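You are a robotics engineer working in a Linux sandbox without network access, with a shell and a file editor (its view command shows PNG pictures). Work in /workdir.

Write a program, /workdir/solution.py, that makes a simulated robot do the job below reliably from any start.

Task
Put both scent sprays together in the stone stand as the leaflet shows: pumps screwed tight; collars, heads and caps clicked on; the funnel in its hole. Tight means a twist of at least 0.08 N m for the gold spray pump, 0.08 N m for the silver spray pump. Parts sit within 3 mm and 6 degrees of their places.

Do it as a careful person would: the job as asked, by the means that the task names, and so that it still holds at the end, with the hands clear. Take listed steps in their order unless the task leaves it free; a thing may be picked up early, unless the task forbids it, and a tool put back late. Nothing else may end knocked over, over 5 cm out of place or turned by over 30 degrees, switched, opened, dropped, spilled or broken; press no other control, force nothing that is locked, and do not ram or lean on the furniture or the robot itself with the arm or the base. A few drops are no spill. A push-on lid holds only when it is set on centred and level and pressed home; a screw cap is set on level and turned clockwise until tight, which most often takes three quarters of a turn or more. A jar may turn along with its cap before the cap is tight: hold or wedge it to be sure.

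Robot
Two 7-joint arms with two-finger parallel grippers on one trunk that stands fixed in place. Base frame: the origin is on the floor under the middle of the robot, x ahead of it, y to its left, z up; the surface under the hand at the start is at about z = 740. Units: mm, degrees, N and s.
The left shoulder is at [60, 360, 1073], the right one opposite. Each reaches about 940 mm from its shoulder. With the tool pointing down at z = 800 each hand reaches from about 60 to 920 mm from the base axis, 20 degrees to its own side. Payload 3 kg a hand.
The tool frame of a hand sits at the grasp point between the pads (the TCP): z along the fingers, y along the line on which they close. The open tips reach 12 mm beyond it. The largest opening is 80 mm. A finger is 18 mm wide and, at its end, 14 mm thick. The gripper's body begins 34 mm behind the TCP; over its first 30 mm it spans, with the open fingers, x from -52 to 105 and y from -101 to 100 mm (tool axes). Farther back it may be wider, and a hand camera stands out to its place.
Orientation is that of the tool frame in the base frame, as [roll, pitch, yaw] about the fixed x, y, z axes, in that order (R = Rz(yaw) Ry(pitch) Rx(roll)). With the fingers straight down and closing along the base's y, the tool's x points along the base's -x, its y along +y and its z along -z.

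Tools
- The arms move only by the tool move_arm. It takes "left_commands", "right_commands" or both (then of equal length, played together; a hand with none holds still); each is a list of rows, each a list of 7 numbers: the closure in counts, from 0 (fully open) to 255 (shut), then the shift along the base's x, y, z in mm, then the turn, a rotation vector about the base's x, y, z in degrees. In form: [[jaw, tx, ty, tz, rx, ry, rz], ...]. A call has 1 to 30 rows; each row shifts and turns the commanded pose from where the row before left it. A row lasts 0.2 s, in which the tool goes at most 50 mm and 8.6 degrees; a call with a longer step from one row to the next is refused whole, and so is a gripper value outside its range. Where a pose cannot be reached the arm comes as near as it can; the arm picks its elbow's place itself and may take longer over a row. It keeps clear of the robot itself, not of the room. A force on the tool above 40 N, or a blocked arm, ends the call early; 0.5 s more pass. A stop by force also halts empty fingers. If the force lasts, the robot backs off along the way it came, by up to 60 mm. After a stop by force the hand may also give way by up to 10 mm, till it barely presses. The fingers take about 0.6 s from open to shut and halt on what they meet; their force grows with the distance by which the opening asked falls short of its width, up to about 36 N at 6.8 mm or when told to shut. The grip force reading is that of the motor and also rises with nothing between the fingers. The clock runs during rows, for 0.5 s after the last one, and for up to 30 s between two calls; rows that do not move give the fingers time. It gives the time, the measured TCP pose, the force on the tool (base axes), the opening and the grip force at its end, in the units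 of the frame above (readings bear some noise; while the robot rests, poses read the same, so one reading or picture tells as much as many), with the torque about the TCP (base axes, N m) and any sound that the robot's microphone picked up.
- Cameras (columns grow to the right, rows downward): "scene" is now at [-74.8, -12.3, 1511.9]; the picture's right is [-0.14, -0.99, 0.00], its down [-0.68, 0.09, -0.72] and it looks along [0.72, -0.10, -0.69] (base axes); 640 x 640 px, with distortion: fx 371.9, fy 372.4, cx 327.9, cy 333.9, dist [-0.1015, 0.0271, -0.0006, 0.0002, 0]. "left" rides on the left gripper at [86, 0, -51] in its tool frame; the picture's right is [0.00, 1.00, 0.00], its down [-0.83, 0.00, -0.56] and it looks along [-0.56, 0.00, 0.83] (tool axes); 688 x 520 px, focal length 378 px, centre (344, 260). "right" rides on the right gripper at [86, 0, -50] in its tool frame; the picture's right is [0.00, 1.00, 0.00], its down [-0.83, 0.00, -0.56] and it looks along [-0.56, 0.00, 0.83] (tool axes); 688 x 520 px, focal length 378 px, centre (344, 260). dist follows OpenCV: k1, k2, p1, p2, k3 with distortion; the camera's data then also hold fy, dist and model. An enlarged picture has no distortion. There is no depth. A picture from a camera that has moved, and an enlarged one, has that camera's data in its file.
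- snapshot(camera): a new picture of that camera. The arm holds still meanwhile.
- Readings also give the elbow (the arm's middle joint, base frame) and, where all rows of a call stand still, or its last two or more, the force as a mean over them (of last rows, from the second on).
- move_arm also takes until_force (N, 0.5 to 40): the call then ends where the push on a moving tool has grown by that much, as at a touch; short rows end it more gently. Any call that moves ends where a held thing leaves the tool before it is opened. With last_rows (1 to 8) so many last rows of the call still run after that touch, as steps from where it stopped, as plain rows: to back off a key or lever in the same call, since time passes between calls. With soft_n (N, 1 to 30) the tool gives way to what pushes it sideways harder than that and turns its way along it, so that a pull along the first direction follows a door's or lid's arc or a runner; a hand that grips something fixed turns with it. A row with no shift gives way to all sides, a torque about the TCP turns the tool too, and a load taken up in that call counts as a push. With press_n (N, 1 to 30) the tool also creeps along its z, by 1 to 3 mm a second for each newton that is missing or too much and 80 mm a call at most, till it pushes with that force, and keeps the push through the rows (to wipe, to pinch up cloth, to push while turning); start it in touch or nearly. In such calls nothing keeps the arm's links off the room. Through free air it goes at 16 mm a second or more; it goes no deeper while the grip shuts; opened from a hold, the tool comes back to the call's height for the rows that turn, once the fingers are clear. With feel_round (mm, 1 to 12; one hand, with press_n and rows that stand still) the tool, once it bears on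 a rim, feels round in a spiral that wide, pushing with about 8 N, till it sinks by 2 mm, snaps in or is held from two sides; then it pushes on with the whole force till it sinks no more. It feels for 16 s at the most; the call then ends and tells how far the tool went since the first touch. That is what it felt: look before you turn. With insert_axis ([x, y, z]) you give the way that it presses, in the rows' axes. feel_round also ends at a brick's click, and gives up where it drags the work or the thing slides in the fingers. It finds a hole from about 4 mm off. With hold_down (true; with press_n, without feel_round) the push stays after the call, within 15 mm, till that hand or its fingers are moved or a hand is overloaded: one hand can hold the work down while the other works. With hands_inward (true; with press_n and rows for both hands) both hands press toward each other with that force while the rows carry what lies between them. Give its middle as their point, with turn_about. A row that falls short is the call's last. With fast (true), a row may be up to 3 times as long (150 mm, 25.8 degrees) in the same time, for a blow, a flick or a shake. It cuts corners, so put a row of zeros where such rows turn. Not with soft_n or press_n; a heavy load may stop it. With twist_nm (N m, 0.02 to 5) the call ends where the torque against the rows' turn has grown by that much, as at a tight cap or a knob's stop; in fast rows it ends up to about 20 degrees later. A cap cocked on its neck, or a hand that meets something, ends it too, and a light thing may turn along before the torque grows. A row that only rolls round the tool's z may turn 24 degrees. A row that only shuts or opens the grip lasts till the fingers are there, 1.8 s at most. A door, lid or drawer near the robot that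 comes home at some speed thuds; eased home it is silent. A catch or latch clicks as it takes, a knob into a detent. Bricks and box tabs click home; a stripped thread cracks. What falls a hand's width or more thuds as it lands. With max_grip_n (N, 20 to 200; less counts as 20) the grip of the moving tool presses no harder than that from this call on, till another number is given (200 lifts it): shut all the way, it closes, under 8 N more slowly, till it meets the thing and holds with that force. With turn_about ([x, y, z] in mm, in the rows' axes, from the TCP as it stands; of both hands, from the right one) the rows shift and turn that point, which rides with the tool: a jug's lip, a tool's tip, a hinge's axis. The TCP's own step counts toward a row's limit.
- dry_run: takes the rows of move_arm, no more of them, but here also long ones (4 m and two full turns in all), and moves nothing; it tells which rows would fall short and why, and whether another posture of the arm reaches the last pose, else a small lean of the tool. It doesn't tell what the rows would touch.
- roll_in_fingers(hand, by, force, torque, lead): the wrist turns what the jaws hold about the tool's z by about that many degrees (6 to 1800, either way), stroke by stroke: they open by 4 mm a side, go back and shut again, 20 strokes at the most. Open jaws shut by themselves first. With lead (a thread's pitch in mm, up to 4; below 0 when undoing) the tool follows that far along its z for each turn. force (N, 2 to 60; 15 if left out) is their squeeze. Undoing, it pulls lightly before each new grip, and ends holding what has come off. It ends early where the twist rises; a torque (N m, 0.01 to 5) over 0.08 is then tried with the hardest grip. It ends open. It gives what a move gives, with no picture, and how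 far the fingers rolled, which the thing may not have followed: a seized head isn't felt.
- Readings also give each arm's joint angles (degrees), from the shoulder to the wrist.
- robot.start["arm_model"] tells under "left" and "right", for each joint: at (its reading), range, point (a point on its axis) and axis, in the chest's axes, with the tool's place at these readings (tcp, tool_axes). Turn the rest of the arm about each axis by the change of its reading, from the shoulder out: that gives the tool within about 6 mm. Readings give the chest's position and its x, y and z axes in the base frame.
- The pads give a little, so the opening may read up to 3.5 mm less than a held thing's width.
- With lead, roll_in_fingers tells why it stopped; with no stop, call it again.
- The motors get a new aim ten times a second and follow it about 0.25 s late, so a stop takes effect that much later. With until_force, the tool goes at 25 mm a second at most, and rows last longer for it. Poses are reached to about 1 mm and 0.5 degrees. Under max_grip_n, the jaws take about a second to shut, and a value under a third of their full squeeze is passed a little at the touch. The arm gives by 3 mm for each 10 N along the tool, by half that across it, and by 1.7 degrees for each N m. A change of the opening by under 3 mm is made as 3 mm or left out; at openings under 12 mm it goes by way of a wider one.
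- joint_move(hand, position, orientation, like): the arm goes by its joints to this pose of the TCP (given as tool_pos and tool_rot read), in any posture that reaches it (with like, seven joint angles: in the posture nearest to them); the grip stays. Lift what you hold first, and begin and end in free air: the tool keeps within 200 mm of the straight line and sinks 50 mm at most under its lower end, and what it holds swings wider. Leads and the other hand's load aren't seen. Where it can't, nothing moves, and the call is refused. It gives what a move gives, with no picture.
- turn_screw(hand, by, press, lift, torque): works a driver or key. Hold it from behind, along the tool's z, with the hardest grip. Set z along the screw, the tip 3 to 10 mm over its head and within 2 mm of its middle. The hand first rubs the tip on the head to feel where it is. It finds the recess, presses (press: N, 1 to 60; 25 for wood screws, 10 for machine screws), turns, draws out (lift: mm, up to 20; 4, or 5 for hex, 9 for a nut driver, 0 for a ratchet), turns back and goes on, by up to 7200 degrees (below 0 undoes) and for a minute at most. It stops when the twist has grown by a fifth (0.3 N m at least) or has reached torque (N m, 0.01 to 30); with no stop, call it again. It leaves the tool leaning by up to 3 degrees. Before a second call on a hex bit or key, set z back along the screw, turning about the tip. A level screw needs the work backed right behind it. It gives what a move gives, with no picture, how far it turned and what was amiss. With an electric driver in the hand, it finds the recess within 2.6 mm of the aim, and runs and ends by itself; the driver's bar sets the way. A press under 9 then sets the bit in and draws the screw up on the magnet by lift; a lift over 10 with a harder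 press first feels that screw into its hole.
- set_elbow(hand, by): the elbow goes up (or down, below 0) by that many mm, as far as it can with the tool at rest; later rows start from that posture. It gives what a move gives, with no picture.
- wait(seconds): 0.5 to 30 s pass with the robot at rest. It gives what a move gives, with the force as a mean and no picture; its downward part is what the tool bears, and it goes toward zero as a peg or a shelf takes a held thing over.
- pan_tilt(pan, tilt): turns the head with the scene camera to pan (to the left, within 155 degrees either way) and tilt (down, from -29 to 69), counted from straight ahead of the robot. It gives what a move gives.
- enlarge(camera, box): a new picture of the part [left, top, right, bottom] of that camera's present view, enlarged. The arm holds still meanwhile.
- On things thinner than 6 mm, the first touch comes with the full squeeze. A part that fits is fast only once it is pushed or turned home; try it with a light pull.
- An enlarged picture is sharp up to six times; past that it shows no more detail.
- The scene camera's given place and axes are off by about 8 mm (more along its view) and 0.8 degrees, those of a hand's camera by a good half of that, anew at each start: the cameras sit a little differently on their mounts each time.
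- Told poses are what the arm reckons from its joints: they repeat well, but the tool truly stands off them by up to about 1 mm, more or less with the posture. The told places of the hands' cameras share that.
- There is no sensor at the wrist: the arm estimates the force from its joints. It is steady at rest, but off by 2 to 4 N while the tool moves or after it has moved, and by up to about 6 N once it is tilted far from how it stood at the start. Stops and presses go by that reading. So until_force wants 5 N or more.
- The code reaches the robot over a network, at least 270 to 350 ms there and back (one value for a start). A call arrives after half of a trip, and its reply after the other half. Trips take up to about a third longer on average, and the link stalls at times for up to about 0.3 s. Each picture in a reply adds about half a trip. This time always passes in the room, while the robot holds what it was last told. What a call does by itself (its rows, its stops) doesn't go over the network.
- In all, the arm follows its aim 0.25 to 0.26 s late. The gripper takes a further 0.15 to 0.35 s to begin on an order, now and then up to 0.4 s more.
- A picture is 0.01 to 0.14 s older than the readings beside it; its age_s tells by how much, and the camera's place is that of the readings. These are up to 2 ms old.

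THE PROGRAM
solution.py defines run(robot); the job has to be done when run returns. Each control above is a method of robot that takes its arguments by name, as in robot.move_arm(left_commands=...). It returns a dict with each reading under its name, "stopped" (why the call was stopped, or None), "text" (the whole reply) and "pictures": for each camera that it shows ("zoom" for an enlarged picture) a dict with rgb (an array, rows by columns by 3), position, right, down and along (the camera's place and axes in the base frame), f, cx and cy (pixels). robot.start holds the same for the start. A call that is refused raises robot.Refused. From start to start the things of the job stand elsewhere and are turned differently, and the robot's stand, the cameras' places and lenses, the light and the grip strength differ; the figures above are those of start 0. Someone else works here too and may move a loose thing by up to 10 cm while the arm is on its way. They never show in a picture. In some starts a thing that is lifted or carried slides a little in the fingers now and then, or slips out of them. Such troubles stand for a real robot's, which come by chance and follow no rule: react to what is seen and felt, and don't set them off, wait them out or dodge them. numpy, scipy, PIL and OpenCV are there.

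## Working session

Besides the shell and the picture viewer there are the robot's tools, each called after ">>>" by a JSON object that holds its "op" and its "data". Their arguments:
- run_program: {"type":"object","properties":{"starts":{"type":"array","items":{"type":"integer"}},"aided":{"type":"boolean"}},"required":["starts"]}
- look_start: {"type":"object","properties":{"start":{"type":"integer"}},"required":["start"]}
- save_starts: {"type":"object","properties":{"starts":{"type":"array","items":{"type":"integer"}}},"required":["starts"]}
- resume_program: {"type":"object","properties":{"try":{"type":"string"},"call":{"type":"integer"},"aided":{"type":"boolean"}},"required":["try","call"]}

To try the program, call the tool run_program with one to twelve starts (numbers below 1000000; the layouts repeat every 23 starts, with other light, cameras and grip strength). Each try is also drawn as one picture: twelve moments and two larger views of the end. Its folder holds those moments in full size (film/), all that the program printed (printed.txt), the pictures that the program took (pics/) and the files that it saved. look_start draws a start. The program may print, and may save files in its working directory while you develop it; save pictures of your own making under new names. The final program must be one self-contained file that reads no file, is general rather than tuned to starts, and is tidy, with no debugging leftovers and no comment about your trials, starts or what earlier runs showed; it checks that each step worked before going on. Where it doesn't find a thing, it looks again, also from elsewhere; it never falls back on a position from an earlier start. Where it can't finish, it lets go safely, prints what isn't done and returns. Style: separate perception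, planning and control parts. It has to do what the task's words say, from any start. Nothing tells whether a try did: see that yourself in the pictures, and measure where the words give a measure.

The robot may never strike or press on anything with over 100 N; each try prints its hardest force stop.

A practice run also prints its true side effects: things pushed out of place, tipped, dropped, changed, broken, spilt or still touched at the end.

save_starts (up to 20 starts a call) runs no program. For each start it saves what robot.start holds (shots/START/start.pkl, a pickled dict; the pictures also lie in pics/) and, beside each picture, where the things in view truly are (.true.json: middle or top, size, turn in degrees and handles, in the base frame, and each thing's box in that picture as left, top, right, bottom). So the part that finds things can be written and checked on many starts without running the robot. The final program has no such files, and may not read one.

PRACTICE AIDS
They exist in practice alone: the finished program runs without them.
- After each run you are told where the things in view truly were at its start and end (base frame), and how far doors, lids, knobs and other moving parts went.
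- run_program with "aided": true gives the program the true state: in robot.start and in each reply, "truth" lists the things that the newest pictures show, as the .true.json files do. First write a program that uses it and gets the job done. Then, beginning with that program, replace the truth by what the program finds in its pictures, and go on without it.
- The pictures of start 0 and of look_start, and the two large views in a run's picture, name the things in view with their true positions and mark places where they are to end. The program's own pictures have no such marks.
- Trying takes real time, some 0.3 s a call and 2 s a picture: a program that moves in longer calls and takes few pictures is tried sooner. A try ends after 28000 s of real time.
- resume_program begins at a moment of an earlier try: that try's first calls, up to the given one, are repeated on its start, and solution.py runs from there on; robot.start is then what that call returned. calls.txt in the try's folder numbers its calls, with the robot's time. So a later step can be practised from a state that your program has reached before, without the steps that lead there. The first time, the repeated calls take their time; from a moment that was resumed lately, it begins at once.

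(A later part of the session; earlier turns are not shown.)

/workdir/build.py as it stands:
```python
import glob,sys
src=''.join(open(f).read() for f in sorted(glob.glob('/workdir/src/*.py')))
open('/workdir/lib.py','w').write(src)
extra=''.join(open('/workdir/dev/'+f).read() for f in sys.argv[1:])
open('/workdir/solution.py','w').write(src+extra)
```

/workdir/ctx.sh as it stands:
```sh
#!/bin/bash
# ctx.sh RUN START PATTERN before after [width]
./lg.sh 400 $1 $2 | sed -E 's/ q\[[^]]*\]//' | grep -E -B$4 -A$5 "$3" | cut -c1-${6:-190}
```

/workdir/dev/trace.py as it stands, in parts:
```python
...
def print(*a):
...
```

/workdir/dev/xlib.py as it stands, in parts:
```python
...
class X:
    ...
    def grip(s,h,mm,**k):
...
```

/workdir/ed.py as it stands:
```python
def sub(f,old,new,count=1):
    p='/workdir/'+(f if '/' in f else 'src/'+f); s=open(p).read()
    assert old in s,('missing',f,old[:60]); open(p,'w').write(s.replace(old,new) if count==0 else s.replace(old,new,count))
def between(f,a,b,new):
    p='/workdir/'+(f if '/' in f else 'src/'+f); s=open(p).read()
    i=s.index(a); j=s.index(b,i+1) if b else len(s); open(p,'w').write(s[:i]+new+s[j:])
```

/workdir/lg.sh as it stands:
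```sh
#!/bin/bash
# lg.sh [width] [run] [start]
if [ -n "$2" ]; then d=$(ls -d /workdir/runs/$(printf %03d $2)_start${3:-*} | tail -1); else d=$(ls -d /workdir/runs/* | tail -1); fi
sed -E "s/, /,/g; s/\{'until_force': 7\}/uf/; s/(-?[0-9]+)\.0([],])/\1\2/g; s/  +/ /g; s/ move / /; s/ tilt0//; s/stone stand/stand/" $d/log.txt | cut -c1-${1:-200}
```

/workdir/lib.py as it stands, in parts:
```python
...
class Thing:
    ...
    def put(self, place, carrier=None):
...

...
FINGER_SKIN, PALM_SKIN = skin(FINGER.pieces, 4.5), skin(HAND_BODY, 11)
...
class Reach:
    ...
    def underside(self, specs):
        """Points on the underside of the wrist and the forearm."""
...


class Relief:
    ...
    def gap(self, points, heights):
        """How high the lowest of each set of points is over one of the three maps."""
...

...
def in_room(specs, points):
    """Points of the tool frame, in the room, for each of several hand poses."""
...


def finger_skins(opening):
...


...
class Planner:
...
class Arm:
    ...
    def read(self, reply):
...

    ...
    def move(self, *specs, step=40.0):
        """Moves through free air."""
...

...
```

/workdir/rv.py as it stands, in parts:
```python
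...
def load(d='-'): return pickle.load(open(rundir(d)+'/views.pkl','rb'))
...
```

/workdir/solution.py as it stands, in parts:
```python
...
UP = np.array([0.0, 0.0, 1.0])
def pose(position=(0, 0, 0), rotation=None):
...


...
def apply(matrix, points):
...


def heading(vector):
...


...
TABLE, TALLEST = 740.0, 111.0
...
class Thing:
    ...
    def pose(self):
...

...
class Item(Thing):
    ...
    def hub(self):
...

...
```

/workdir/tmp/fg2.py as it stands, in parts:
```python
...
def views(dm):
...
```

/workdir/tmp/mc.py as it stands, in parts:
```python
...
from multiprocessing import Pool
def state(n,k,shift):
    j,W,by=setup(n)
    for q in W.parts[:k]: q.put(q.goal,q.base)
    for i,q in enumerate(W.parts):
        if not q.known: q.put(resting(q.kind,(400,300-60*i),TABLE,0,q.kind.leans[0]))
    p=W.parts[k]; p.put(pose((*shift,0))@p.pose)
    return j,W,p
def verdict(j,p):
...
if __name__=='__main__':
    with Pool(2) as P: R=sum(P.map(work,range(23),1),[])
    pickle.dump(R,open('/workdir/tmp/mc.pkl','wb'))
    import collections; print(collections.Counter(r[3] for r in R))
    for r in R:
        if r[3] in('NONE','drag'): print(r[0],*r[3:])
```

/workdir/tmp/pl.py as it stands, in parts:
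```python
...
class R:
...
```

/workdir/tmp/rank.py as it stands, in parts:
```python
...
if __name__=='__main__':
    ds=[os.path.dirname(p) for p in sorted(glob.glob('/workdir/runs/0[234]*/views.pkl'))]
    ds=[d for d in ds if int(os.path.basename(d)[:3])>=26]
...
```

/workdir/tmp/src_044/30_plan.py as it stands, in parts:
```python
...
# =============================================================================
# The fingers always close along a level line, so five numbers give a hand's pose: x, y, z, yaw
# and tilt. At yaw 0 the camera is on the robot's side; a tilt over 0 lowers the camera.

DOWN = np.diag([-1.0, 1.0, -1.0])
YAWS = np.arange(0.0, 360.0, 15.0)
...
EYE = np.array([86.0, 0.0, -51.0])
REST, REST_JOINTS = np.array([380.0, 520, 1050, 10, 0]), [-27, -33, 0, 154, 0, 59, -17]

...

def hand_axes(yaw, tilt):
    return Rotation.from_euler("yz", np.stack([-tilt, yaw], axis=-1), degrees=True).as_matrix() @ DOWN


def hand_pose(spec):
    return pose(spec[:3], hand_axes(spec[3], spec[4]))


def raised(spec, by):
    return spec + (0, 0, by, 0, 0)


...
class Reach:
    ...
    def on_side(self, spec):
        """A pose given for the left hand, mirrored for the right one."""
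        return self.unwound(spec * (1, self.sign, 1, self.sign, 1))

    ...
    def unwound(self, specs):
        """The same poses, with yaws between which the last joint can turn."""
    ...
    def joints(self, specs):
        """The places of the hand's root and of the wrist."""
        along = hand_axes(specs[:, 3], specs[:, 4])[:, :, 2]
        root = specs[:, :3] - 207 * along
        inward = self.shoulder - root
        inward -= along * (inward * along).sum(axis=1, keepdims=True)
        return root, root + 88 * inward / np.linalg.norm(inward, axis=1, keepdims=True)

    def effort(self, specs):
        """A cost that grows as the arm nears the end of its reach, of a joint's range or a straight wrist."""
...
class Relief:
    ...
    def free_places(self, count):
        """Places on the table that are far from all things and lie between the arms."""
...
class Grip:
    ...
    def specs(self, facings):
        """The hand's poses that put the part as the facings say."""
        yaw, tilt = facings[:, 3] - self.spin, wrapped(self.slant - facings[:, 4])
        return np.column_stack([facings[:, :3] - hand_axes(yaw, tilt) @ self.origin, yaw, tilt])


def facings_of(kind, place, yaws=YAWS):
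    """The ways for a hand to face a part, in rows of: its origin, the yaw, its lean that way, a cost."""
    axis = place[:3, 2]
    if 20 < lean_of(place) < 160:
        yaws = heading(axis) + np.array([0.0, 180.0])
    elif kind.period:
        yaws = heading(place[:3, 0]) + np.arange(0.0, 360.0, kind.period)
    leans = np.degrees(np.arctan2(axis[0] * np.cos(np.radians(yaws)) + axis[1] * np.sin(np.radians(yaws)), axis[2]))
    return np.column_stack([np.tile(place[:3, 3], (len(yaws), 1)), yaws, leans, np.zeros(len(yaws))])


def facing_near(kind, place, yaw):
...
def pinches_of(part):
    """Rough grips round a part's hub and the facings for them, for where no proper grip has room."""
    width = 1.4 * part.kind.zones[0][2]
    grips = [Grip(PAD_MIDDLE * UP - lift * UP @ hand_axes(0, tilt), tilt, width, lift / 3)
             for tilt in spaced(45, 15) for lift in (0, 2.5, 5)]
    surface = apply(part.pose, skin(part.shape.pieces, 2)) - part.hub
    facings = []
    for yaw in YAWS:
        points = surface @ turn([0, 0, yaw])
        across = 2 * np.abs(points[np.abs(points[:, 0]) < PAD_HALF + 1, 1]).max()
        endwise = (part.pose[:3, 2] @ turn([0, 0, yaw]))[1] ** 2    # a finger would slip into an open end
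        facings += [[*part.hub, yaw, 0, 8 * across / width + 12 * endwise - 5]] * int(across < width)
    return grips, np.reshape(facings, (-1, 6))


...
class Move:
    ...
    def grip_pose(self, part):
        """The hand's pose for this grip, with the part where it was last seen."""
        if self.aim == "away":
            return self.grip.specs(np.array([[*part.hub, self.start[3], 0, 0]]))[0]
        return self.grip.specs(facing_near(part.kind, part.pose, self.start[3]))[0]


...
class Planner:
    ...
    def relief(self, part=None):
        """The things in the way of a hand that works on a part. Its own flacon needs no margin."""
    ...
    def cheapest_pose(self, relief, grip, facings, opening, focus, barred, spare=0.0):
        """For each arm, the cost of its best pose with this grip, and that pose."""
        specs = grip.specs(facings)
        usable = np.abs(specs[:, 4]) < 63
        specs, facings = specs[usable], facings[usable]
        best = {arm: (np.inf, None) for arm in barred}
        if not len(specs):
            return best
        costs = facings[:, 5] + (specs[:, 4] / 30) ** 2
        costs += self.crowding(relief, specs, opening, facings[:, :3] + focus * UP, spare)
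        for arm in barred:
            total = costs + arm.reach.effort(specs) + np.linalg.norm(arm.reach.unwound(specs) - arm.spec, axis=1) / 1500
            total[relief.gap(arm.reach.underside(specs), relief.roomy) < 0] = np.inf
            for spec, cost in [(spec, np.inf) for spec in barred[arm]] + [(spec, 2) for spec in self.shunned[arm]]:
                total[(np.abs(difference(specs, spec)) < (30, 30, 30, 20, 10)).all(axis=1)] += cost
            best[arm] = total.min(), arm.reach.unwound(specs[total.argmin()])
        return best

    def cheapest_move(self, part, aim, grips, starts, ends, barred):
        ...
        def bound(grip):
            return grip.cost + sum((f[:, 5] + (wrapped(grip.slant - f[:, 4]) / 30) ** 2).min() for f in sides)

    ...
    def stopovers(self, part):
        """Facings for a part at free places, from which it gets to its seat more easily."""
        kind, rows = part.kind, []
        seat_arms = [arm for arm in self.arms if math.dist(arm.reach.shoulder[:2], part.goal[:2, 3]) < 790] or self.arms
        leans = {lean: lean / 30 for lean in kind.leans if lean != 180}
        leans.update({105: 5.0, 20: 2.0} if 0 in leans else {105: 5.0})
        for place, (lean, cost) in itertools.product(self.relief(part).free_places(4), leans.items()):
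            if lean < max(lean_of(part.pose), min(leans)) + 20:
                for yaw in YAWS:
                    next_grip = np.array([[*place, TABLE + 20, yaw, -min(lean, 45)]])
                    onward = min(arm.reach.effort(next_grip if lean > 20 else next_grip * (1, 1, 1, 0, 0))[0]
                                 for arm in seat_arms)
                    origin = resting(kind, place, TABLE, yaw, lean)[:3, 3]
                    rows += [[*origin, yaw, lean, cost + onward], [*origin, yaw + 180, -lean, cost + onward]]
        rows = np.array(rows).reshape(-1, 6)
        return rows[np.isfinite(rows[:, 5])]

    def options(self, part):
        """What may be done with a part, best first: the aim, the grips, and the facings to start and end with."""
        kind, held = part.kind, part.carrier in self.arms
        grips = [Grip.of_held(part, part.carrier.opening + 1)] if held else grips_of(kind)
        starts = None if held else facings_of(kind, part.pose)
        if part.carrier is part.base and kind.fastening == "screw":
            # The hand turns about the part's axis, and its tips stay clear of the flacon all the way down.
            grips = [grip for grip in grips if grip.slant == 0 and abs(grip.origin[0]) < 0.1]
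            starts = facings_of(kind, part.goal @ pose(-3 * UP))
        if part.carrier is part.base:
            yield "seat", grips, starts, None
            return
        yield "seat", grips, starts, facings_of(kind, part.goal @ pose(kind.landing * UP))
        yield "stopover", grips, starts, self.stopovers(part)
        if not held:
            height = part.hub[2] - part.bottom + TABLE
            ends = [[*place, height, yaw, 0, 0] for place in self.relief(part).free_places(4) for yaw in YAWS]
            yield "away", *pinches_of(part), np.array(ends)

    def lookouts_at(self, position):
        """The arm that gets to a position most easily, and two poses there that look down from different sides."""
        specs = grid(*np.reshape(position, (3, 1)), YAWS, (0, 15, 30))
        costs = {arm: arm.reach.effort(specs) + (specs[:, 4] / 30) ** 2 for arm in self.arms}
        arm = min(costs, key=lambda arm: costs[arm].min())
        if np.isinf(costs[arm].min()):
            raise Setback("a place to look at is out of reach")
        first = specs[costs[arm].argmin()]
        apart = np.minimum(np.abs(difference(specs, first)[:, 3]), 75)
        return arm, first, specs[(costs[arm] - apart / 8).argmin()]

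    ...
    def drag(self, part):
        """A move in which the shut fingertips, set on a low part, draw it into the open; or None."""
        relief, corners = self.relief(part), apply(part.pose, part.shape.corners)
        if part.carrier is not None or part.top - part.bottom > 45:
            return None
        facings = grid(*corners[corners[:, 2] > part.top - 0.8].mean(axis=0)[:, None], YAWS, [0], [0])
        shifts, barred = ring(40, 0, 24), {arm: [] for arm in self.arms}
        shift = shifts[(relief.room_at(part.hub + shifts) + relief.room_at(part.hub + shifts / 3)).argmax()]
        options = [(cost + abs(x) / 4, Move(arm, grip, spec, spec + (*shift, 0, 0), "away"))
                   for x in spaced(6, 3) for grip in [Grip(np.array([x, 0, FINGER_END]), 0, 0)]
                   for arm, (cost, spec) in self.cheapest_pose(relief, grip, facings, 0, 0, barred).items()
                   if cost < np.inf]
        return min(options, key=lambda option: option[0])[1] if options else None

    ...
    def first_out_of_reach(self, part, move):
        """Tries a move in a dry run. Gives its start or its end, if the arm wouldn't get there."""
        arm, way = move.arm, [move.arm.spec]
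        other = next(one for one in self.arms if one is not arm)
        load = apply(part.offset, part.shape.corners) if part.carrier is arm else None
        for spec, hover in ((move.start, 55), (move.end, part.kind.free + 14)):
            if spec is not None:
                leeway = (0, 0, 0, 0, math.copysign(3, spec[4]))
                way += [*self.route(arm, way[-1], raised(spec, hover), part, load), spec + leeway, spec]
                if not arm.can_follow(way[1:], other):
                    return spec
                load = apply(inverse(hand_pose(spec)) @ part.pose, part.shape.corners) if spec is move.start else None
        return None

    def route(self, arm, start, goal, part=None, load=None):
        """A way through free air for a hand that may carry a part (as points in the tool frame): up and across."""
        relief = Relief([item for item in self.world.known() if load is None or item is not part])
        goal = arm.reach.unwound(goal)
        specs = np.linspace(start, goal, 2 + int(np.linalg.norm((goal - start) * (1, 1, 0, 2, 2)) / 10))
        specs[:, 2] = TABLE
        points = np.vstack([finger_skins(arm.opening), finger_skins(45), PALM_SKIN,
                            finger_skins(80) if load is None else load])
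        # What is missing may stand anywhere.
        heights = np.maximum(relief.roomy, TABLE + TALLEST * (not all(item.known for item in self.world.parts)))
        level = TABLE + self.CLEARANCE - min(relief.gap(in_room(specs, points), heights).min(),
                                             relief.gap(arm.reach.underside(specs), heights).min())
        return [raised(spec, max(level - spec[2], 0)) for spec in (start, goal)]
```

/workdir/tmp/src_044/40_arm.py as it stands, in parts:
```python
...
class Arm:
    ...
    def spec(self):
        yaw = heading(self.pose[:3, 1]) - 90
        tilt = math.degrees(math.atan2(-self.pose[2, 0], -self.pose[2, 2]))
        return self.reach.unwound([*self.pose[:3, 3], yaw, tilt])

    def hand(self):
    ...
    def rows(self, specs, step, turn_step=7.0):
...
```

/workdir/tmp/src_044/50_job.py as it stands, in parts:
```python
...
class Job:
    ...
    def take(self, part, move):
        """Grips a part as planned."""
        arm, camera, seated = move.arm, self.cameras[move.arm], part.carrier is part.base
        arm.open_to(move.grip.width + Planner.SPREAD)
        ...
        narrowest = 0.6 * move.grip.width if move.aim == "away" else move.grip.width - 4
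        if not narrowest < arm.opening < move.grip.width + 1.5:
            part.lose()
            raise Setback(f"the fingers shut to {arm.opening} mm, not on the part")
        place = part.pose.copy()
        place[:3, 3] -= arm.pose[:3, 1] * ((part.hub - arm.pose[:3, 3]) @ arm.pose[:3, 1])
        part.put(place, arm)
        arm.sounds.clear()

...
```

```bash
cd /workdir && python3 - <<'EOF'
import pickle,glob,re
L={}
for f in sorted(glob.glob('runs/0[234]*/views.pkl'),reverse=True):
    n=int(re.search(r'start(\d+)',f)[1])%23
    if n in L or f[5:8] in('042','043'): continue
    first={}
    for r in pickle.load(open(f,'rb')):
        for k,(P,c) in r['world'].items(): first.setdefault(k,P)
        if len(first)==14: L[n]=first; break
print(sorted(L)); pickle.dump(L,open('tmp/layouts.pkl','wb'))
s=open('tmp/mc.py').read()
s=s.replace('''def state(n,k,shift):
''','''LAY=pickle.load(open('/workdir/tmp/layouts.pkl','rb')); R0=R(0)
def setup(n):
    j=Job(R0); W=j.world; by={i.name:i for i in W.items}
    for k,P in LAY[n].items(): by[k].put(P)
    return j,W,by
def state(n,k,shift):
''').replace("with Pool(2) as P: R=","with Pool(2) as P: RR=").replace("pickle.dump(R,","pickle.dump(RR,").replace("for r in R)","for r in RR)").replace("for r in R:","for r in RR:")
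open('tmp/mc.py','w').write(s)
EOF
time OMP_NUM_THREADS=1 python3 tmp/mc.py; grep -n "spec\b\|specs\b\|\.start\b\|\.end\b\|hand_axes\|lookout\b\|LOOKOUTS\|REST" src/50_job.py src/27_camera.py dev/*.py | cut -c1-150
```

```text
[0, 1, 2, 3, 4, 5, 6, 7, 8, 9, 10, 11, 12, 13, 14, 15, 16, 17, 18, 19, 20, 21, 22]
Counter({'seat': 1269, 'stopover': 64, 'away': 25, 'NONE': 12, 'neighbour': 8, 'drag': 2})
1 drag silver pump [684. -56.]
11 NONE gold pump [795.  19.]
11 NONE gold pump [801.  55.]
11 NONE gold pump [818.  54.]
11 NONE gold pump [793.   8.]
11 NONE gold pump [836. -53.]
11 drag silver pump [666.   7.]
12 NONE blue cap [ 986. -151.]
12 NONE blue cap [ 971. -177.]
14 NONE blue flacon [983. 432.]
14 NONE blue flacon [978. 518.]
14 NONE blue flacon [949. 477.]
18 NONE silver pump [1003. -227.]
18 NONE silver pump [ 989. -226.]
src/50_job.py:8:LOOKOUTS = np.array([[540, 190, 1040, 0, 8], [430, 150, 1040, 0, -8], [660, 330, 1040, -10, 0],
src/50_job.py:33:        if math.dist(arm.spec[:3], arm.reach.rest[:3]) > 20:
src/50_job.py:41:        way = self.planner.route(arm, arm.spec, goal, part, load)
src/50_job.py:44:            way = self.planner.route(arm, arm.spec, goal, part, load)
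src/50_job.py:45:        if way[0][2] > arm.spec[2] + 3:
src/50_job.py:46:            arm.rise(way[0][2] - arm.spec[2], 15)
src/50_job.py:59:            for lookout in LOOKOUTS[1:4]:
src/50_job.py:62:                arm.move(arm.reach.on_side(lookout))
src/50_job.py:68:        views = [(arm, arm.reach.on_side(lookout)) for lookout in LOOKOUTS for arm in self.arms]
src/50_job.py:72:        for arm, lookout in views:
src/50_job.py:77:                    self.travel(arm, lookout)
src/50_job.py:114:        arm, lookout, _ = self.planner.lookouts_at((*part.hub[:2], part.top + 50))
src/50_job.py:115:        self.travel(arm, lookout)
src/50_job.py:122:        for lookout in lookouts:
src/50_job.py:123:            self.travel(arm, lookout)
src/50_job.py:153:            self.aim = move.arm, move.start
src/50_job.py:154:            self.travel(move.arm, raised(move.start, part.top + 45 - move.start[2]))
src/50_job.py:169:            if touched and arm.spec[2] > move.grip_pose(part)[2] + 2:
src/50_job.py:174:            miss = move.grip_pose(part) - arm.spec
src/50_job.py:194:            self.travel(arm, raised(move.end, part.kind.free + 14))
src/50_job.py:195:            self.aim = arm, move.end
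src/50_job.py:204:                return move.end[3] + move.grip.spin
src/50_job.py:211:            spec = Grip.of_held(part, arm.opening).specs(facing_near(part.kind, part.goal, yaw))[0]
src/50_job.py:212:            if arm.feel_to(raised(spec, height)):
src/50_job.py:291:    def set_down(self, arm, part, spec=None):
src/50_job.py:293:        if spec is None:
src/50_job.py:297:            spec = move.end if move else arm.spec + (*(places[0] - part.hub[:2]), 0, 0, 0)
src/50_job.py:298:        self.travel(arm, spec)
src/50_job.py:307:        self.set_down(move.arm, part, move.end)
src/50_job.py:318:        self.aim = arm, move.start
src/50_job.py:319:        self.travel(arm, raised(move.start, 30))
src/50_job.py:321:        arm.lower(arm.spec[2] - move.start[2] + 4, 4)
src/50_job.py:323:        arm.move(arm.spec + move.end - move.start, step=5)
src/50_job.py:342:            return self.set_down(arm, part, move.end)
src/27_camera.py:6:        self.lens = arm.robot.start["pictures"][arm.side]
dev/drops.py:16:    job.travel(arm,move.end); spec=arm.spec; spec[:2]+=at[:2]-part.hub[:2]
dev/drops.py:19:    spec[2]+=top+gap-low
dev/drops.py:20:    job.travel(arm,spec); arm.feel_to(spec); arm.open_to(arm.opening+22); arm.run([[arm.jaw,0,0,0,0,0,0]]*5); arm.rise(60); part.lose(
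dev/drops.py:34:            job.take(part,move); job.set_down(move.arm,part,move.end)
dev/drops.py:54:    arm=move.arm; job.take(part,move); job.set_down(arm,part,move.end); job.look_for(arm,part)
dev/drops.py:56:    spec=np.array([*(part.hub[:2]+out[:2]*(r+16)),TABLE+15,heading(-out),22]); job.travel(arm,raised(spec,40)); arm.open_to(0); arm.mo
dev/drops.py:57:    gap=(part.hub-wall.pose[:3,3])@out-half-r; spec[:2]-=out[:2]*(gap+2); arm.move(spec,step=3); spec[:2]+=out[:2]*8; arm.move(spec); 
dev/drops.py:70:    import os; return int(os.getcwd().split('start')[-1])%len(SCEN) if 'start' in os.getcwd() else int(abs(job.arms[0].robot.start['le
dev/e1.py:2:    x=X(robot); T=robot.start['truth']
dev/e2.py:2:    x=X(robot); T=robot.start['truth']
dev/e3.py:2:    x=X(robot); T=robot.start['truth']
dev/e4.py:2:    x=X(robot); T=robot.start['truth']
dev/e9.py:2:  x=X(robot); T=robot.start['truth']
dev/trace.py:12:    def __init__(s,r): s.r=r; s.start=r.start; s.Refused=r.Refused; s.n=0; s.truth={}; s.t=0
dev/trace.py:83:_wrap(Planner,'plan',lambda m,pl,p,*a,**k:f"plan {p.name}: "+(f"{m.arm.side} {m.aim} slant {m.grip.slant:.1f} o{m.grip.origin} c{m.gri
dev/xlib.py:15:        if 'time' not in robot.start: robot.start=dict(robot.wait(seconds=.5))
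dev/xlib.py:16:        s.r=robot; s.last=robot.start; s.jaw={h:int(round((80-robot.start[h+'_gripper_width'])/80*255)) if robot.start[h+'_grip_force']
dev/xlib.py:67:    p=x.r.start['pictures'].get('scene') if 'pictures' in x.r.start else None
real	5m37.682s
user	10m56.189s
sys	0m7.534s
```

```bash
cd /workdir && python3 - <<'EOF'
from ed import sub
f='src/30_plan.py'
sub(f,'''# The fingers always close along a level line, so five numbers give a hand's pose: x, y, z, yaw
# and tilt. At yaw 0 the camera is on the robot's side; a tilt over 0 lowers the camera.
''','''# Six numbers give a hand's pose: x, y, z, yaw, tilt and bank. At yaw 0 the camera is on the robot's
# side; a tilt over 0 lowers the camera. The bank is the slope of the line on which the fingers close.
''')
sub(f,'np.array([380.0, 520, 1050, 10, 0])','np.array([380.0, 520, 1050, 10, 0, 0])')
sub(f,'''def hand_axes(yaw, tilt):
    return Rotation.from_euler("yz", np.stack([-tilt, yaw], axis=-1), degrees=True).as_matrix() @ DOWN


def hand_pose(spec):
    return pose(spec[:3], hand_axes(spec[3], spec[4]))


def raised(spec, by):
    return spec + (0, 0, by, 0, 0)
''','''def hand_axes(yaw, tilt, bank=0.0):
    angles = np.stack(np.broadcast_arrays(-tilt, bank, yaw), axis=-1)
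    return Rotation.from_euler("yxz", angles, degrees=True).as_matrix() @ DOWN


def hand_pose(spec):
    return pose(spec[:3], hand_axes(*spec[3:]))


def raised(spec, by):
    return spec + (0, 0, by, 0, 0, 0)


def unbanked(spec):
    return spec * (1, 1, 1, 1, 1, 0)
''')
sub(f,'(1, self.sign, 1, self.sign, 1))','(1, self.sign, 1, self.sign, 1, self.sign))')
sub(f,'hand_axes(specs[:, 3], specs[:, 4])','hand_axes(*specs.T[3:])',0)
sub(f,'@ self.origin, yaw, tilt])','@ self.origin, yaw, tilt, facings[:, 5]])')
sub(f,'in rows of: its origin, the yaw, its lean that way, a cost.','in rows of: its origin, the yaw, its lean that way, the bank, a cost.')
sub(f,'''yaws, leans, np.zeros(len(yaws))])
''','''yaws, leans, np.zeros((len(yaws), 2))])


def banked(facings):
    """The same facings for a hand that leans sideways, to get into a nook. The part tips as it is gripped."""
    return np.vstack([facings + (0, 0, 0, 0, 0, bank, abs(bank) / 6) for bank in (-18, -9, 9, 18)])
''')
sub(f,'[[*part.hub, yaw, 0, 8 * across','[[*part.hub, yaw, 0, 0, 8 * across')
sub(f,'np.reshape(facings, (-1, 6))','np.reshape(facings, (-1, 7))')
sub(f,'''        if self.aim == "away":
            return self.grip.specs(np.array([[*part.hub, self.start[3], 0, 0]]))[0]
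        return self.grip.specs(facing_near(part.kind, part.pose, self.start[3]))[0]
''','''        yaw, _, bank = self.start[3:]
        facing = [*part.hub, yaw, 0] if self.aim == "away" else facing_near(part.kind, part.pose, yaw)[0, :5]
        return self.grip.specs(np.array([[*facing, bank]]))[0]
''')
sub(f,'costs = facings[:, 5] + ','costs = facings[:, 6] + ')
sub(f,'(30, 30, 30, 20, 10)','(30, 30, 30, 20, 10, 5)')
sub(f,'sum((f[:, 5] + ','sum((f[:, 6] + ')
sub(f,'yaw, -min(lean, 45)]])','yaw, -min(lean, 45) if lean > 20 else 0, 0]])')
sub(f,'''                    onward = min(arm.reach.effort(next_grip if lean > 20 else next_grip * (1, 1, 1, 0, 0))[0]
                                 for arm in seat_arms)
''','''                    onward = min(arm.reach.effort(next_grip)[0] for arm in seat_arms)
''')
sub(f,'np.array([[*place, TABLE + 20, yaw, -min(lean, 45) if lean > 20 else 0, 0]])','np.array([[*place, TABLE + 20, *((yaw, -min(lean, 45)) if lean > 20 else (0, 0)), 0]])')
sub(f,'[[*origin, yaw, lean, cost + onward], [*origin, yaw + 180, -lean, cost + onward]]','[[*origin, yaw, lean, 0, cost + onward], [*origin, yaw + 180, -lean, 0, cost + onward]]')
sub(f,'''reshape(-1, 6)
        return rows[np.isfinite(rows[:, 5])]''','''reshape(-1, 7)
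        return rows[np.isfinite(rows[:, 6])]''')
sub(f,'''        yield "stopover", grips, starts, self.stopovers(part)
        if not held:
            height = part.hub[2] - part.bottom + TABLE
            ends = [[*place, height, yaw, 0, 0] for place in self.relief(part).free_places(4) for yaw in YAWS]
            yield "away", *pinches_of(part), np.array(ends)
''','''        stopovers = self.stopovers(part)
        yield "stopover", grips, starts, stopovers
        if not held:
            height, (pinches, pinch_starts) = part.hub[2] - part.bottom + TABLE, pinches_of(part)
            places = self.relief(part).free_places(4)
            ends = np.array([[*place, height, yaw, 0, 0, 0] for place in places for yaw in YAWS])
            yield "away", pinches, pinch_starts, ends
            yield "stopover", grips, banked(starts), stopovers
            yield "away", pinches, banked(pinch_starts), ends
''')
sub(f,'YAWS, (0, 15, 30))','YAWS, (0, 15, 30), [0])')
sub(f,'[:, None], YAWS, [0], [0])','[:, None], YAWS, [0], [0], [0])')
sub(f,'spec + (*shift, 0, 0)','spec + (*shift, 0, 0, 0)')
sub(f,'math.copysign(3, spec[4]))','math.copysign(3, spec[4]), 0)')
sub(f,'(1, 1, 0, 2, 2)','(1, 1, 0, 2, 2, 2)')
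f='src/40_arm.py'
sub(f,'''        yaw = heading(self.pose[:3, 1]) - 90
        tilt = math.degrees(math.atan2(-self.pose[2, 0], -self.pose[2, 2]))
        return self.reach.unwound([*self.pose[:3, 3], yaw, tilt])
''','''        pitch, bank, yaw = Rotation.from_matrix(self.pose[:3, :3] @ DOWN).as_euler("yxz", degrees=True)
        return self.reach.unwound([*self.pose[:3, 3], yaw, -pitch, bank])
''')
f='src/50_job.py'
sub(f,'''LOOKOUTS = np.array([[540, 190, 1040, 0, 8], [430, 150, 1040, 0, -8], [660, 330, 1040, -10, 0],
                     [520, 380, 1000, 20, -5], [620, 40, 1040, -40, 0], [400, 60, 1000, -50, -15],
                     [640, 420, 960, -70, 10]], float)''','''LOOKOUTS = np.array([[540, 190, 1040, 0, 8, 0], [430, 150, 1040, 0, -8, 0], [660, 330, 1040, -10, 0, 0],
                     [520, 380, 1000, 20, -5, 0], [620, 40, 1040, -40, 0, 0], [400, 60, 1000, -50, -15, 0],
                     [640, 420, 960, -70, 10, 0]], float)''')
sub(f,'arm.spec + (*(places[0] - part.hub[:2]), 0, 0, 0)','unbanked(arm.spec) + (*(places[0] - part.hub[:2]), 0, 0, 0, 0)')
sub(f,'''        place = part.pose.copy()
        place[:3, 3] -= arm.pose[:3, 1] * ((part.hub - arm.pose[:3, 3]) @ arm.pose[:3, 1])
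        part.put(place, arm)
''','''        # The pads have centred the part and tipped it by the hand's bank.
        offset = inverse(hand_pose(unbanked(arm.spec))) @ part.pose
        offset[1, 3] -= apply(offset, part.kind.hub * UP)[1]
        part.put(arm.pose @ offset, arm)
''')
EOF
python3 build.py && awk 'length>120' solution.py; cat > tmp/mc2.py <<'EOF'
from mc import *
RR=pickle.load(open('/workdir/tmp/mc.pkl','rb'))
cases=[r for r in RR if r[3] in('NONE','drag','neighbour')]
cases.append((8,9,np.array([793,-12])-LAY[8]['blue cap'][:2,3],'NONE100','blue cap',(793,-12)))
for n,k,s,v,name,at in cases:
    j,W,p=state(n,k,s); t=time.time(); w,m=verdict(j,p)
    print(n,name,at,v,'->',w,(m.arm.side,m.start.round(0)) if m else '',f'{time.time()-t:.0f}s',flush=True)
EOF
cd tmp && OMP_NUM_THREADS=1 python3 mc2.py
```

```text
1 silver pump [729.  23.] neighbour -> stopover ('right', array([725.,  21., 759.,  33.,  -0.,   9.])) 5s
1 silver pump [684. -56.] drag -> drag ('right', array([684., -59., 773., 105.,   0.,   0.])) 5s
10 silver pump [ 672. -143.] neighbour -> stopover ('right', array([ 670., -140.,  759.,  -57.,   -1.,    9.])) 4s
11 gold pump [795.  19.] NONE -> NONE  5s
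11 gold pump [801.  55.] NONE -> NONE  5s
11 gold pump [818.  54.] NONE -> NONE  5s
11 gold pump [793.   8.] NONE -> NONE  5s
11 gold pump [836. -53.] NONE -> NONE  5s
11 silver pump [666.   7.] drag -> drag ('left', array([665.,   7., 773., -75.,   0.,   0.])) 5s
12 silver pump [ 867. -155.] neighbour -> neighbour  10s
12 silver pump [ 825. -152.] neighbour -> neighbour  10s
12 blue cap [ 986. -151.] NONE -> NONE  6s
12 blue cap [ 971. -177.] NONE -> NONE  8s
14 blue flacon [983. 432.] NONE -> NONE  4s
14 blue flacon [978. 518.] NONE -> NONE  4s
14 blue flacon [949. 477.] NONE -> NONE  4s
14 silver head [712. -82.] neighbour -> neighbour  9s
18 silver pump [ 880. -141.] neighbour -> neighbour  14s
18 silver pump [ 882. -147.] neighbour -> neighbour  13s
18 silver pump [1003. -227.] NONE -> NONE  5s
18 silver pump [ 989. -226.] NONE -> NONE  5s
21 silver pump [642. -89.] neighbour -> neighbour  6s
8 blue cap (793, -12) NONE100 -> stopover ('right', array([793., -12., 774.,  60.,   8.,  -9.])) 9s
```

```bash
cd /workdir && cat > tmp/mc3.py <<'EOF'
from mc import *
RR=pickle.load(open('/workdir/tmp/mc.pkl','rb'))
for n,k,s,v,name,at in RR:
    if n==11 and name=='gold pump':
        j,W,by=setup(n); p=by[name]; p.put(pose((*s,0))@p.pose); w,m=verdict(j,p)
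        print(n,name,at,v,'-> empty stand:',w,(m.arm.side,m.start.round(0)) if m else '',flush=True)
EOF
(cd tmp && OMP_NUM_THREADS=1 python3 mc3.py); cat > dev/bank.py <<'EOF'

_opts=Planner.options; _done=set()
def _options(s,part):
    o=list(_opts(s,part))
    if len(o)==5 and part.name not in _done and s is _job.planner:
        aim,g,st,e=o[3]; k=[p.name for p in s.world.parts].index(part.name)+int(s.world.stand.pose[0,3]>600)
        want=(18,-9,-18,9)[k%4]
        yield aim,g,st[st[:,5]==want],e
    yield from o
Planner.options=_options
_take=Job.take
def _tk(s,part,move):
    _take(s,part,move); _done.add(part.name)
Job.take=_tk
EOF
python3 build.py trace.py bank.py && python3 -c "import solution"
```

```text
11 gold pump [795.  19.] NONE -> empty stand: away ('right', array([794.,  19., 758.,  30.,  15.,   0.]))
11 gold pump [801.  55.] NONE -> empty stand: stopover ('left', array([802.,  62., 759.,  79., -23.,   0.]))
11 gold pump [817.  33.] away -> empty stand: away ('left', array([817.,  35., 758., -75.,  30.,   0.]))
11 gold pump [818.  54.] NONE -> empty stand: away ('left', array([818.,  54., 758., -60.,  15.,   0.]))
11 gold pump [793.   8.] NONE -> empty stand: NONE 
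11 gold pump [836. -53.] NONE -> empty stand: NONE 
```

>>> {"op": "run_program", "data": {"starts": [97,102], "aided": true}}

```text
start 97: the program ran to its end; ended at 1262 s after 743 calls; force stops 0; side effects: none; picture: runs/045_start97/film.png
truly, at the start (base frame, mm): stone stand middle [484.0, -87.0, 753.0], turned -90.0 degrees; pink flacon middle [618.0, 23.0, 777.0], turned -126.0 degrees; blue flacon middle [530.0, 248.0, 777.0], turned 102.0 degrees; little funnel middle [735.0, -325.0, 800.0], turned -90.0 degrees; gold spray pump middle [618.0, 172.0, 751.0], turned -151.0 degrees; gold collar middle [714.0, 406.0, 747.0], turned 67.0 degrees; gold spray head middle [673.0, 80.0, 748.0], turned -29.0 degrees; red flacon cap middle [598.0, -99.0, 758.0], turned -99.0 degrees; silver spray pump middle [664.0, -242.0, 751.0], turned 44.0 degrees; silver collar middle [659.0, 288.0, 747.0], turned -77.0 degrees; silver spray head middle [581.0, 103.0, 748.0], turned -49.0 degrees; blue flacon cap middle [530.0, -331.0, 758.0], turned 149.0 degrees
truly, at the end (base frame, mm): stone stand middle [485.0, -87.0, 753.0], turned -90.0 degrees; pink flacon middle [486.0, -36.0, 785.0], turned 180.0 degrees; blue flacon middle [485.0, -105.0, 785.0], turned 90.0 degrees; little funnel middle [484.0, -157.0, 768.0], turned -90.0 degrees; gold spray pump middle [486.0, -36.0, 798.0], turned -75.0 degrees; gold collar middle [486.0, -36.0, 818.0], turned 17.0 degrees; gold spray head middle [486.0, -36.0, 835.0], turned -44.0 degrees; red flacon cap middle [486.0, -36.0, 833.0], turned -15.0 degrees; blue flacon cap middle [485.0, -105.0, 833.0], turned -139.0 degrees
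silver pump: the silver pump isn't where it was
pink flacon: the fingers shut to 35.7 mm, not on the part
gold pump: it slipped out of the fingers
funnel: the fingers shut to 25.1 mm, not on the part
Both sprays are put together.

start 102: the program ran to its end; ended at 1180 s after 684 calls; force stops 0; side effects: none; picture: runs/045_start102/film.png
truly, at the start (base frame, mm): stone stand middle [621.0, 208.0, 753.0], turned 0.0 degrees; pink flacon middle [676.0, 298.0, 777.0], turned -126.0 degrees; blue flacon middle [446.0, 204.0, 777.0], turned 56.0 degrees; little funnel middle [735.0, -175.0, 800.0], turned -90.0 degrees; gold spray pump middle [456.0, -28.0, 751.0], turned 147.0 degrees; gold collar middle [753.0, 331.0, 747.0], turned -120.0 degrees; gold spray head middle [564.0, -197.0, 748.0], turned 128.0 degrees; red flacon cap middle [657.0, -196.0, 758.0], turned -97.0 degrees; silver spray pump middle [635.0, -117.0, 751.0], turned -57.0 degrees; silver collar middle [709.0, 414.0, 747.0], turned -167.0 degrees; silver spray head middle [632.0, 24.0, 748.0], turned -111.0 degrees; blue flacon cap middle [693.0, 98.0, 758.0], turned -158.0 degrees
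truly, at the end (base frame, mm): stone stand middle [621.0, 207.0, 753.0], turned 0.0 degrees; pink flacon middle [569.0, 208.0, 785.0], turned 180.0 degrees; blue flacon middle [639.0, 208.0, 785.0], turned 90.0 degrees; little funnel middle [691.0, 207.0, 768.0], turned 33.0 degrees; gold collar middle [569.0, 208.0, 818.0], turned 134.0 degrees; red flacon cap middle [569.0, 208.0, 833.0], turned -61.0 degrees; blue flacon cap middle [639.0, 208.0, 833.0], turned -166.0 degrees
Both sprays are put together.
```

```bash
cd /workdir && python3 tmp/verify.py 45; python3 - <<'EOF'
import re
for s in (97,102):
    L=open(f'/workdir/runs/045_start{s}/log.txt').read().splitlines()
    for i,l in enumerate(L):
        m=re.match(r'plan (.*?): (\w+) stopover.*start \[(.*?)\] end \[(.*?)\]',l)
        if m and abs(float(m[3].split()[-1]))>1 and L[i-1].startswith('=='):
            shut=next((x for x in L[i:] if ' 1x j255' in x),''); 
            j=next(k for k in range(i,len(L)) if L[k].startswith('== set_down') or L[k].startswith('PRINT'))
            nxt=next((x for x in L[j:] if x.startswith(' track '+m[1])),'')
            print(s,m[1],'tilt/bank',m[3].split()[-2:],re.search(r'F\[.*?\] w\S+',shut)[0],'end',m[4].split()[:2],'|',L[j][:30],'|',nxt[nxt.find('T['):])
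EOF
./ctx.sh 45 97 "shut to 35.7" 6 8 200;  ./ctx.sh 45 97 "shut to 25.1" 6 8 200; ./ctx.sh 45 97 "slipped out" 8 1 200
```

```text
tart102 pfla  0.3 | bfla  0.7 | gpum 890T/2T/12T 0.7 | spum 900T/8T/11T -0.1 | gcol S18 0.3 | scol S18 0.1 | ghea S24 0.3 | shea S24 0.8 | rcap S30 -0.1 | bcap S24 0.2 | ffun  0.0
start97 pfla  -0.6 | bfla  -0.3 | gpum 917/2T/9T/2T 0.6 | spum 1097/2T/8T/2T 1.4 | gcol S24 0.3 | scol S18 0.3 | ghea S24 0.5 | shea S18 0.4 | rcap S18 0.1 | bcap S18 0.6 | ffun  -0.9
97 silver pump tilt/bank ['0.7', '9.'] F[0.9, 0.1, 0.2] w19.9 end ['381.1', '118.9'] | == set_down right silver pump  | T[397.0, 107.0] [737.0, 763.0] tilt90 
97 pink flacon tilt/bank ['7.5', '18.'] F[4.4, 0.0, 10.1] w35.7 end ['619.9', '-0.4'] | PRINT pink flacon: the fingers | T[608.0, 32.0] [740.0, 814.0] tilt0 
97 pink flacon tilt/bank ['7.5', '18.'] F[1.4, -1.3, 8.0] w35.0 end ['619.9', '0.4'] | == set_down left pink flacon  | T[617.0, -2.0] [740.0, 814.0] tilt0 
97 blue flacon tilt/bank ['-7.5', '-9.'] F[0.4, 1.0, 1.7] w34.0 end ['480.2', '239.7'] | == set_down left blue flacon  | T[479.0, 240.0] [740.0, 814.0] tilt0 
97 silver collar tilt/bank ['-0.', '-9.'] F[-1.0, -0.2, 1.1] w26.2 end ['500.', '220.'] | == set_down left silver collar | T[499.0, 220.0] [740.0, 755.0] tilt0 
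97 silver head tilt/bank ['-45.', '9.'] F[3.4, 0.4, 2.2] w12.9 end ['579.5', '118.'] | == set_down left silver head  | T[581.0, 121.0] [740.0, 756.0] tilt0 
97 red cap tilt/bank ['0.', '18.'] F[0.7, -2.8, 10.7] w32.5 end ['580.', '120.'] | == set_down left red cap  | T[580.0, 115.0] [740.0, 777.0] tilt0 
97 blue cap tilt/bank ['-7.5', '-9.'] F[0.1, -3.1, 6.7] w33.4 end ['439.9', '140.4'] | == set_down right blue cap  | T[439.0, 139.0] [740.0, 777.0] tilt0 
97 funnel tilt/bank ['-37.5', '-18.'] F[-0.7, 0.2, 4.9] w25.1 end ['426.1', '133.9'] | PRINT funnel: the fingers shut | T[735.0, -325.0] [780.0, 819.0] tilt5 
97 funnel tilt/bank ['37.5', '-18.'] F[2.5, 1.0, 0.2] w28.1 end ['412.5', '144.3'] | == set_down right funnel  | T[443.0, 143.0] [725.0, 774.0] tilt65 
102 pink flacon tilt/bank ['-0.', '-9.'] F[1.6, 0.0, 3.4] w33.9 end ['520.', '60.'] | == set_down left pink flacon  | T[520.0, 60.0] [740.0, 814.0] tilt0 
102 blue flacon tilt/bank ['-7.5', '-18.'] F[0.6, -1.1, 2.7] w34.3 end ['520.1', '59.6'] | == set_down left blue flacon  | T[519.0, 61.0] [740.0, 814.0] tilt0 
102 gold pump tilt/bank ['0.4', '9.'] F[0.6, -0.1, 3.1] w19.9 end ['480.4', '1.4'] | == set_down left gold pump  | T[486.0, 20.0] [737.0, 763.0] tilt90 
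102 gold collar tilt/bank ['-0.', '-9.'] F[1.4, -1.0, 7.5] w25.7 end ['480.', '0.'] | == set_down left gold collar  | T[482.0, 3.0] [740.0, 755.0] tilt0 
102 gold head tilt/bank ['-45.', '9.'] F[-4.7, -1.7, 3.2] w12.9 end ['500.5', '-98.'] | == set_down right gold head  | T[500.0, -100.0] [740.0, 756.0] tilt0 
102 red cap tilt/bank ['0.', '-9.'] F[0.0, -1.4, 6.9] w32.8 end ['500.', '-100.'] | == set_down right red cap  | T[500.0, -101.0] [740.0, 777.0] tilt0 
102 blue cap tilt/bank ['0.', '-18.'] F[-4.4, -1.4, 15.8] w32.8 end ['600.', '20.'] | == set_down left blue cap  | T[602.0, 19.0] [740.0, 777.0] tilt0 
102 funnel tilt/bank ['30.', '9.'] F[0.4, 0.3, 1.7] w29.6 end ['403.4', '0.'] | == set_down right funnel  | T[387.0, -1.0] [725.0, 774.0] tilt65 
 [130] r 2x j99 [0.4,1.1,-23.6,0.1,-0.2,-0.5] -> [618,22.8,835.8] F[1.2,0.2,0.3] w48.8 
 [133] r 12x j99 [0.5,0.4,-44.1,-0.3,0.3,0] uf -> [618.2,23.2,791.1] F[1.5,1.1,0] w48.8 
 track pink flacon v29 s0.69 moved 1.18 [618.6,23.2,740.3] lean 0.0 hd 53.7 T[618,23] [740,814] 
 [135] r 1x j99 [0.1,-0.2,0.8,-0,-0.1,-0.3] uf -> [618.2,23.3,791.9] F[1.7,0.6,0.1] w48.8 
 track pink flacon v30 s0.68 moved 0.14 [618.5,23.1,740.2] lean 0.0 hd 53.6 T[618,23] [740,814] 
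 [137] r 1x j255 [0,0,0,0,0,0] -> [620.7,22.8,797.5] F[4.4,0,10.1] w35.7 
PRINT pink flacon: the fingers shut to 35.7 mm,not on the part
 [140] r 1x j93 [0,0,0,0,0,0] -> [621.1,22.8,799.1] F[1.4,0.3,1.2] w51.1 
 [142] r 7x j93 [0,0,96.8,0,0,0] -> [618.4,22.9,887.8] F[-0.3,0,-1.2] w51.1 
 [147] r 16x j0 [-238.4,-542.9,162.2,-18.5,-0.1,-62.4] -> [379.7,-518.7,1049.5] F[1.2,1.9,0.8] w80.0 
 [151] l 14x j0 [240.2,-478.6,-10,0.1,-0.4,-49.8] -> [620.7,41.2,1040.8] F[0.4,0.3,-0.4] w80.0 
 recog v32 ['pink flacon'] a1577 -> 0.65 pink flacon [608.6,32.1,739.9] lean 0.0 hd 53.9 T[608,32] [740,814] 
== approach pink flacon 
plan pink flacon: left stopover slant 7.5 o[ 6.46 0. 52.08] c0.0 start [608.3 32.3 792.4 -36.1 7.5 18. ] end [619.9 0.4 792.5 -75. 7.5 0. ] 
 [156] l 5x j0 [-12.4,-8.9,-181.9,9.6,-16.6,2.7] -> [607.4,31.9,858.5] F[2.5,-0.6,-0.2] w80.0 
 track funnel v181 s0.73 moved 0.08 [735.2,-324.9,782.6] lean 0.0 hd 1.5 T[735,-325] [782,818] 
 [1133] r 1x j112 [0,0,0,0,0,0] -> [733.4,-323.7,864.3] F[1.4,0.3,-1.9] w44.6 
 [1134] r 2x j112 [1.8,0.6,-23.7,0.3,0.1,-0.4] -> [735.7,-323.2,839.8] F[0.2,-0.9,-0.2] w44.6 
 [1136] r 5x j112 [-0.5,0.1,-16.1,-0.2,0.2,0.2] uf -> [735.3,-322.8,824.2] F[-1.1,-2.7,-1.1] w44.6 
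 track funnel v182 s0.75 moved 0.26 [735.2,-325.2,782.5] lean 0.0 hd 0.6 T[735,-325] [782,818] 
 [1138] r 1x j255 [0,0,0,0,0,0] -> [735.9,-320,828.2] F[-0.7,0.2,4.9] w25.1 
PRINT funnel: the fingers shut to 25.1 mm,not on the part
 [1140] r 1x j127 [0,0,0,0,0,0] -> [735.7,-320,827.3] F[0.3,-2.2,-1.7] w39.9 
 [1142] r 5x j127 [0,0,70.3,0,0,0] -> [734.8,-322.7,894.7] F[1.9,-0.6,-1.3] w39.9 
 [1145] r 13x j0 [-74.8,-7.3,145.3,36.3,-9.4,-74] -> [659,-330.9,1040.3] F[0.9,0.1,-0.7] w80.0 
 recog v184 ['funnel'] a889 -> 0.73 funnel [735.3,-324.4,782.5] lean 0.0 hd 1.1 T[735,-325] [780,819] tilt5 
== approach funnel 
plan funnel: right stopover slant 37.5 o[23.59 0. 33.74] c0.5 start [ 735.3 -326.2 823.7 90. 37.5 -18. ] end [412.5 144.3 760.6 150. -29.5 0. ] 
 [1153] r 13x j0 [76.3,4.7,-176.8,15.6,-34.6,86] -> [736.2,-326.7,863] F[2.1,0.2,1.2] w80.0 
 recog v186 ['funnel'] a1818 -> 0.50 funnel [736.5,-328,782.5] lean 0.0 hd 1.2 T[735,-325] [780,819] tilt5 
 [303] l 4x j140 [-1.4,-0.4,-68.8,0.1,-0.5,-0.6] -> [638,182.6,783.1] F[-0.8,-0.6,-3.1] w35.7 
 [305] l 7x j140 [0.2,0.2,-27.6,0.1,-0,0.1] uf -> [638,182.7,755.3] F[-2.6,-0.4,-1.8] w35.7 
 track gold pump v66 s0.64 moved 0.77 [585.9,153.8,750.1] lean 90.2 hd 28.9 T[618,172] [740,761] tilt90 
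 [307] l 1x j255 [0,0,0,0,0,0] -> [638.1,182.7,755.5] F[-2.4,-0.2,-2.1] w20.1 
 taken o[44.42 -0.44 40.18] 
== deliver left gold pump
plan gold pump: left seat slant 53.2 o[44.42 -0.44 40.18] c0.0 start None end [ 487.7 -30.1 824.5 -120. 53.2 0. ] 
 [311] l 10x j255 [0,0,142.5,0,0,0] -> [637.8,182.6,897.5] F[-1.8,-0.8,-1.7] w0.0 STOP the held thing left the tool 
PRINT gold pump: it slipped out of the fingers
 [312] l 1x j255 [0,0,0,0,0,0] -> [637.9,182.5,897.2] F[-1.6,-0.9,-1.7] w0.0 
```

```bash
cd /workdir && python3 - <<'EOF'
from ed import sub
sub('src/50_job.py','''        if not narrowest < arm.opening < move.grip.width + 1.5:
''','''        slack = abs(move.start[5]) / 9
        if not narrowest - slack < arm.opening < move.grip.width + 1.5 + slack:
''')
EOF
python3 build.py; cat > tmp/mc4.py <<'EOF'
from mc import *
import collections
for at in ((793,8),(836,-53)):
    j,W,by=setup(11); p=by['gold pump']; p.put(pose((*(at-p.hub[:2]),0))@p.pose)
    print(at,'heading',heading(p.pose[:3,2]),'leaflet',W.leaflet.pose[:3,3],heading(W.leaflet.pose[:3,0]),'rack',W.rack.pose[:3,3])
    grips,fac=pinches_of(p); print(fac[:,3].tolist()); fac=np.vstack([fac,banked(fac)]); rel=j.planner.relief(p); C=collections.Counter(); best=[]
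    for g in grips:
        s=g.specs(fac); fg=rel.gap(in_room(s,finger_skins(g.width+15)),rel.tight); pg=rel.gap(in_room(s,PALM_SKIN),rel.safe)
        for a in j.arms:
            e=np.isfinite(a.reach.effort(s)); u=rel.gap(a.reach.underside(s),rel.roomy)
            for i in np.flatnonzero(e): best.append((round(min(fg[i]-1.2,pg[i]-2,u[i]),1),a.side,s[i,2:].round().tolist(),round(fg[i],1),round(pg[i],1),round(u[i])))
    for b in sorted(best,reverse=True)[:6]: print('  ',*b)
EOF
cd tmp && OMP_NUM_THREADS=1 python3 mc4.py
```

```text
(793, 8) heading 78.87614549076338 leaflet [998.07 163.13 740.53] -4.179154382510243 rack [ 785.28 -170.7   739.91]
[30.0, 45.0, 60.0, 75.0, 90.0, 105.0, 120.0, 210.0, 225.0, 240.0, 255.0, 270.0, 285.0, 300.0]
   -4.6 right [758.0, 210.0, -15.0, 0.0] -3.4 11.8 76
   -4.6 right [758.0, 30.0, 15.0, 0.0] -3.4 11.8 76
   -4.6 left [758.0, 210.0, -15.0, 0.0] -3.4 11.8 76
   -4.6 left [758.0, 30.0, 15.0, 0.0] -3.4 11.8 76
   -6.9 right [758.0, 210.0, -15.0, -9.0] -1.2 -4.9 89
   -6.9 right [758.0, 30.0, 15.0, 9.0] -1.2 -4.9 89
(836, -53) heading 78.87614549076338 leaflet [998.07 163.13 740.53] -4.179154382510243 rack [ 785.28 -170.7   739.91]
[30.0, 45.0, 60.0, 75.0, 90.0, 105.0, 120.0, 210.0, 225.0, 240.0, 255.0, 270.0, 285.0, 300.0]
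   -3.6 right [758.0, 30.0, 15.0, -9.0] -1.2 -1.6 61
   -5.8 right [758.0, 30.0, 15.0, 0.0] 4.4 -3.8 63
   -5.9 right [758.0, 90.0, 0.0, -18.0] -4.7 3.2 61
   -6.1 right [756.0, 30.0, 15.0, -9.0] -3.7 -4.1 59
   -7.4 right [758.0, 285.0, 15.0, 18.0] -6.2 11.8 84
   -7.4 right [758.0, 105.0, -15.0, -18.0] -6.2 11.8 84
```

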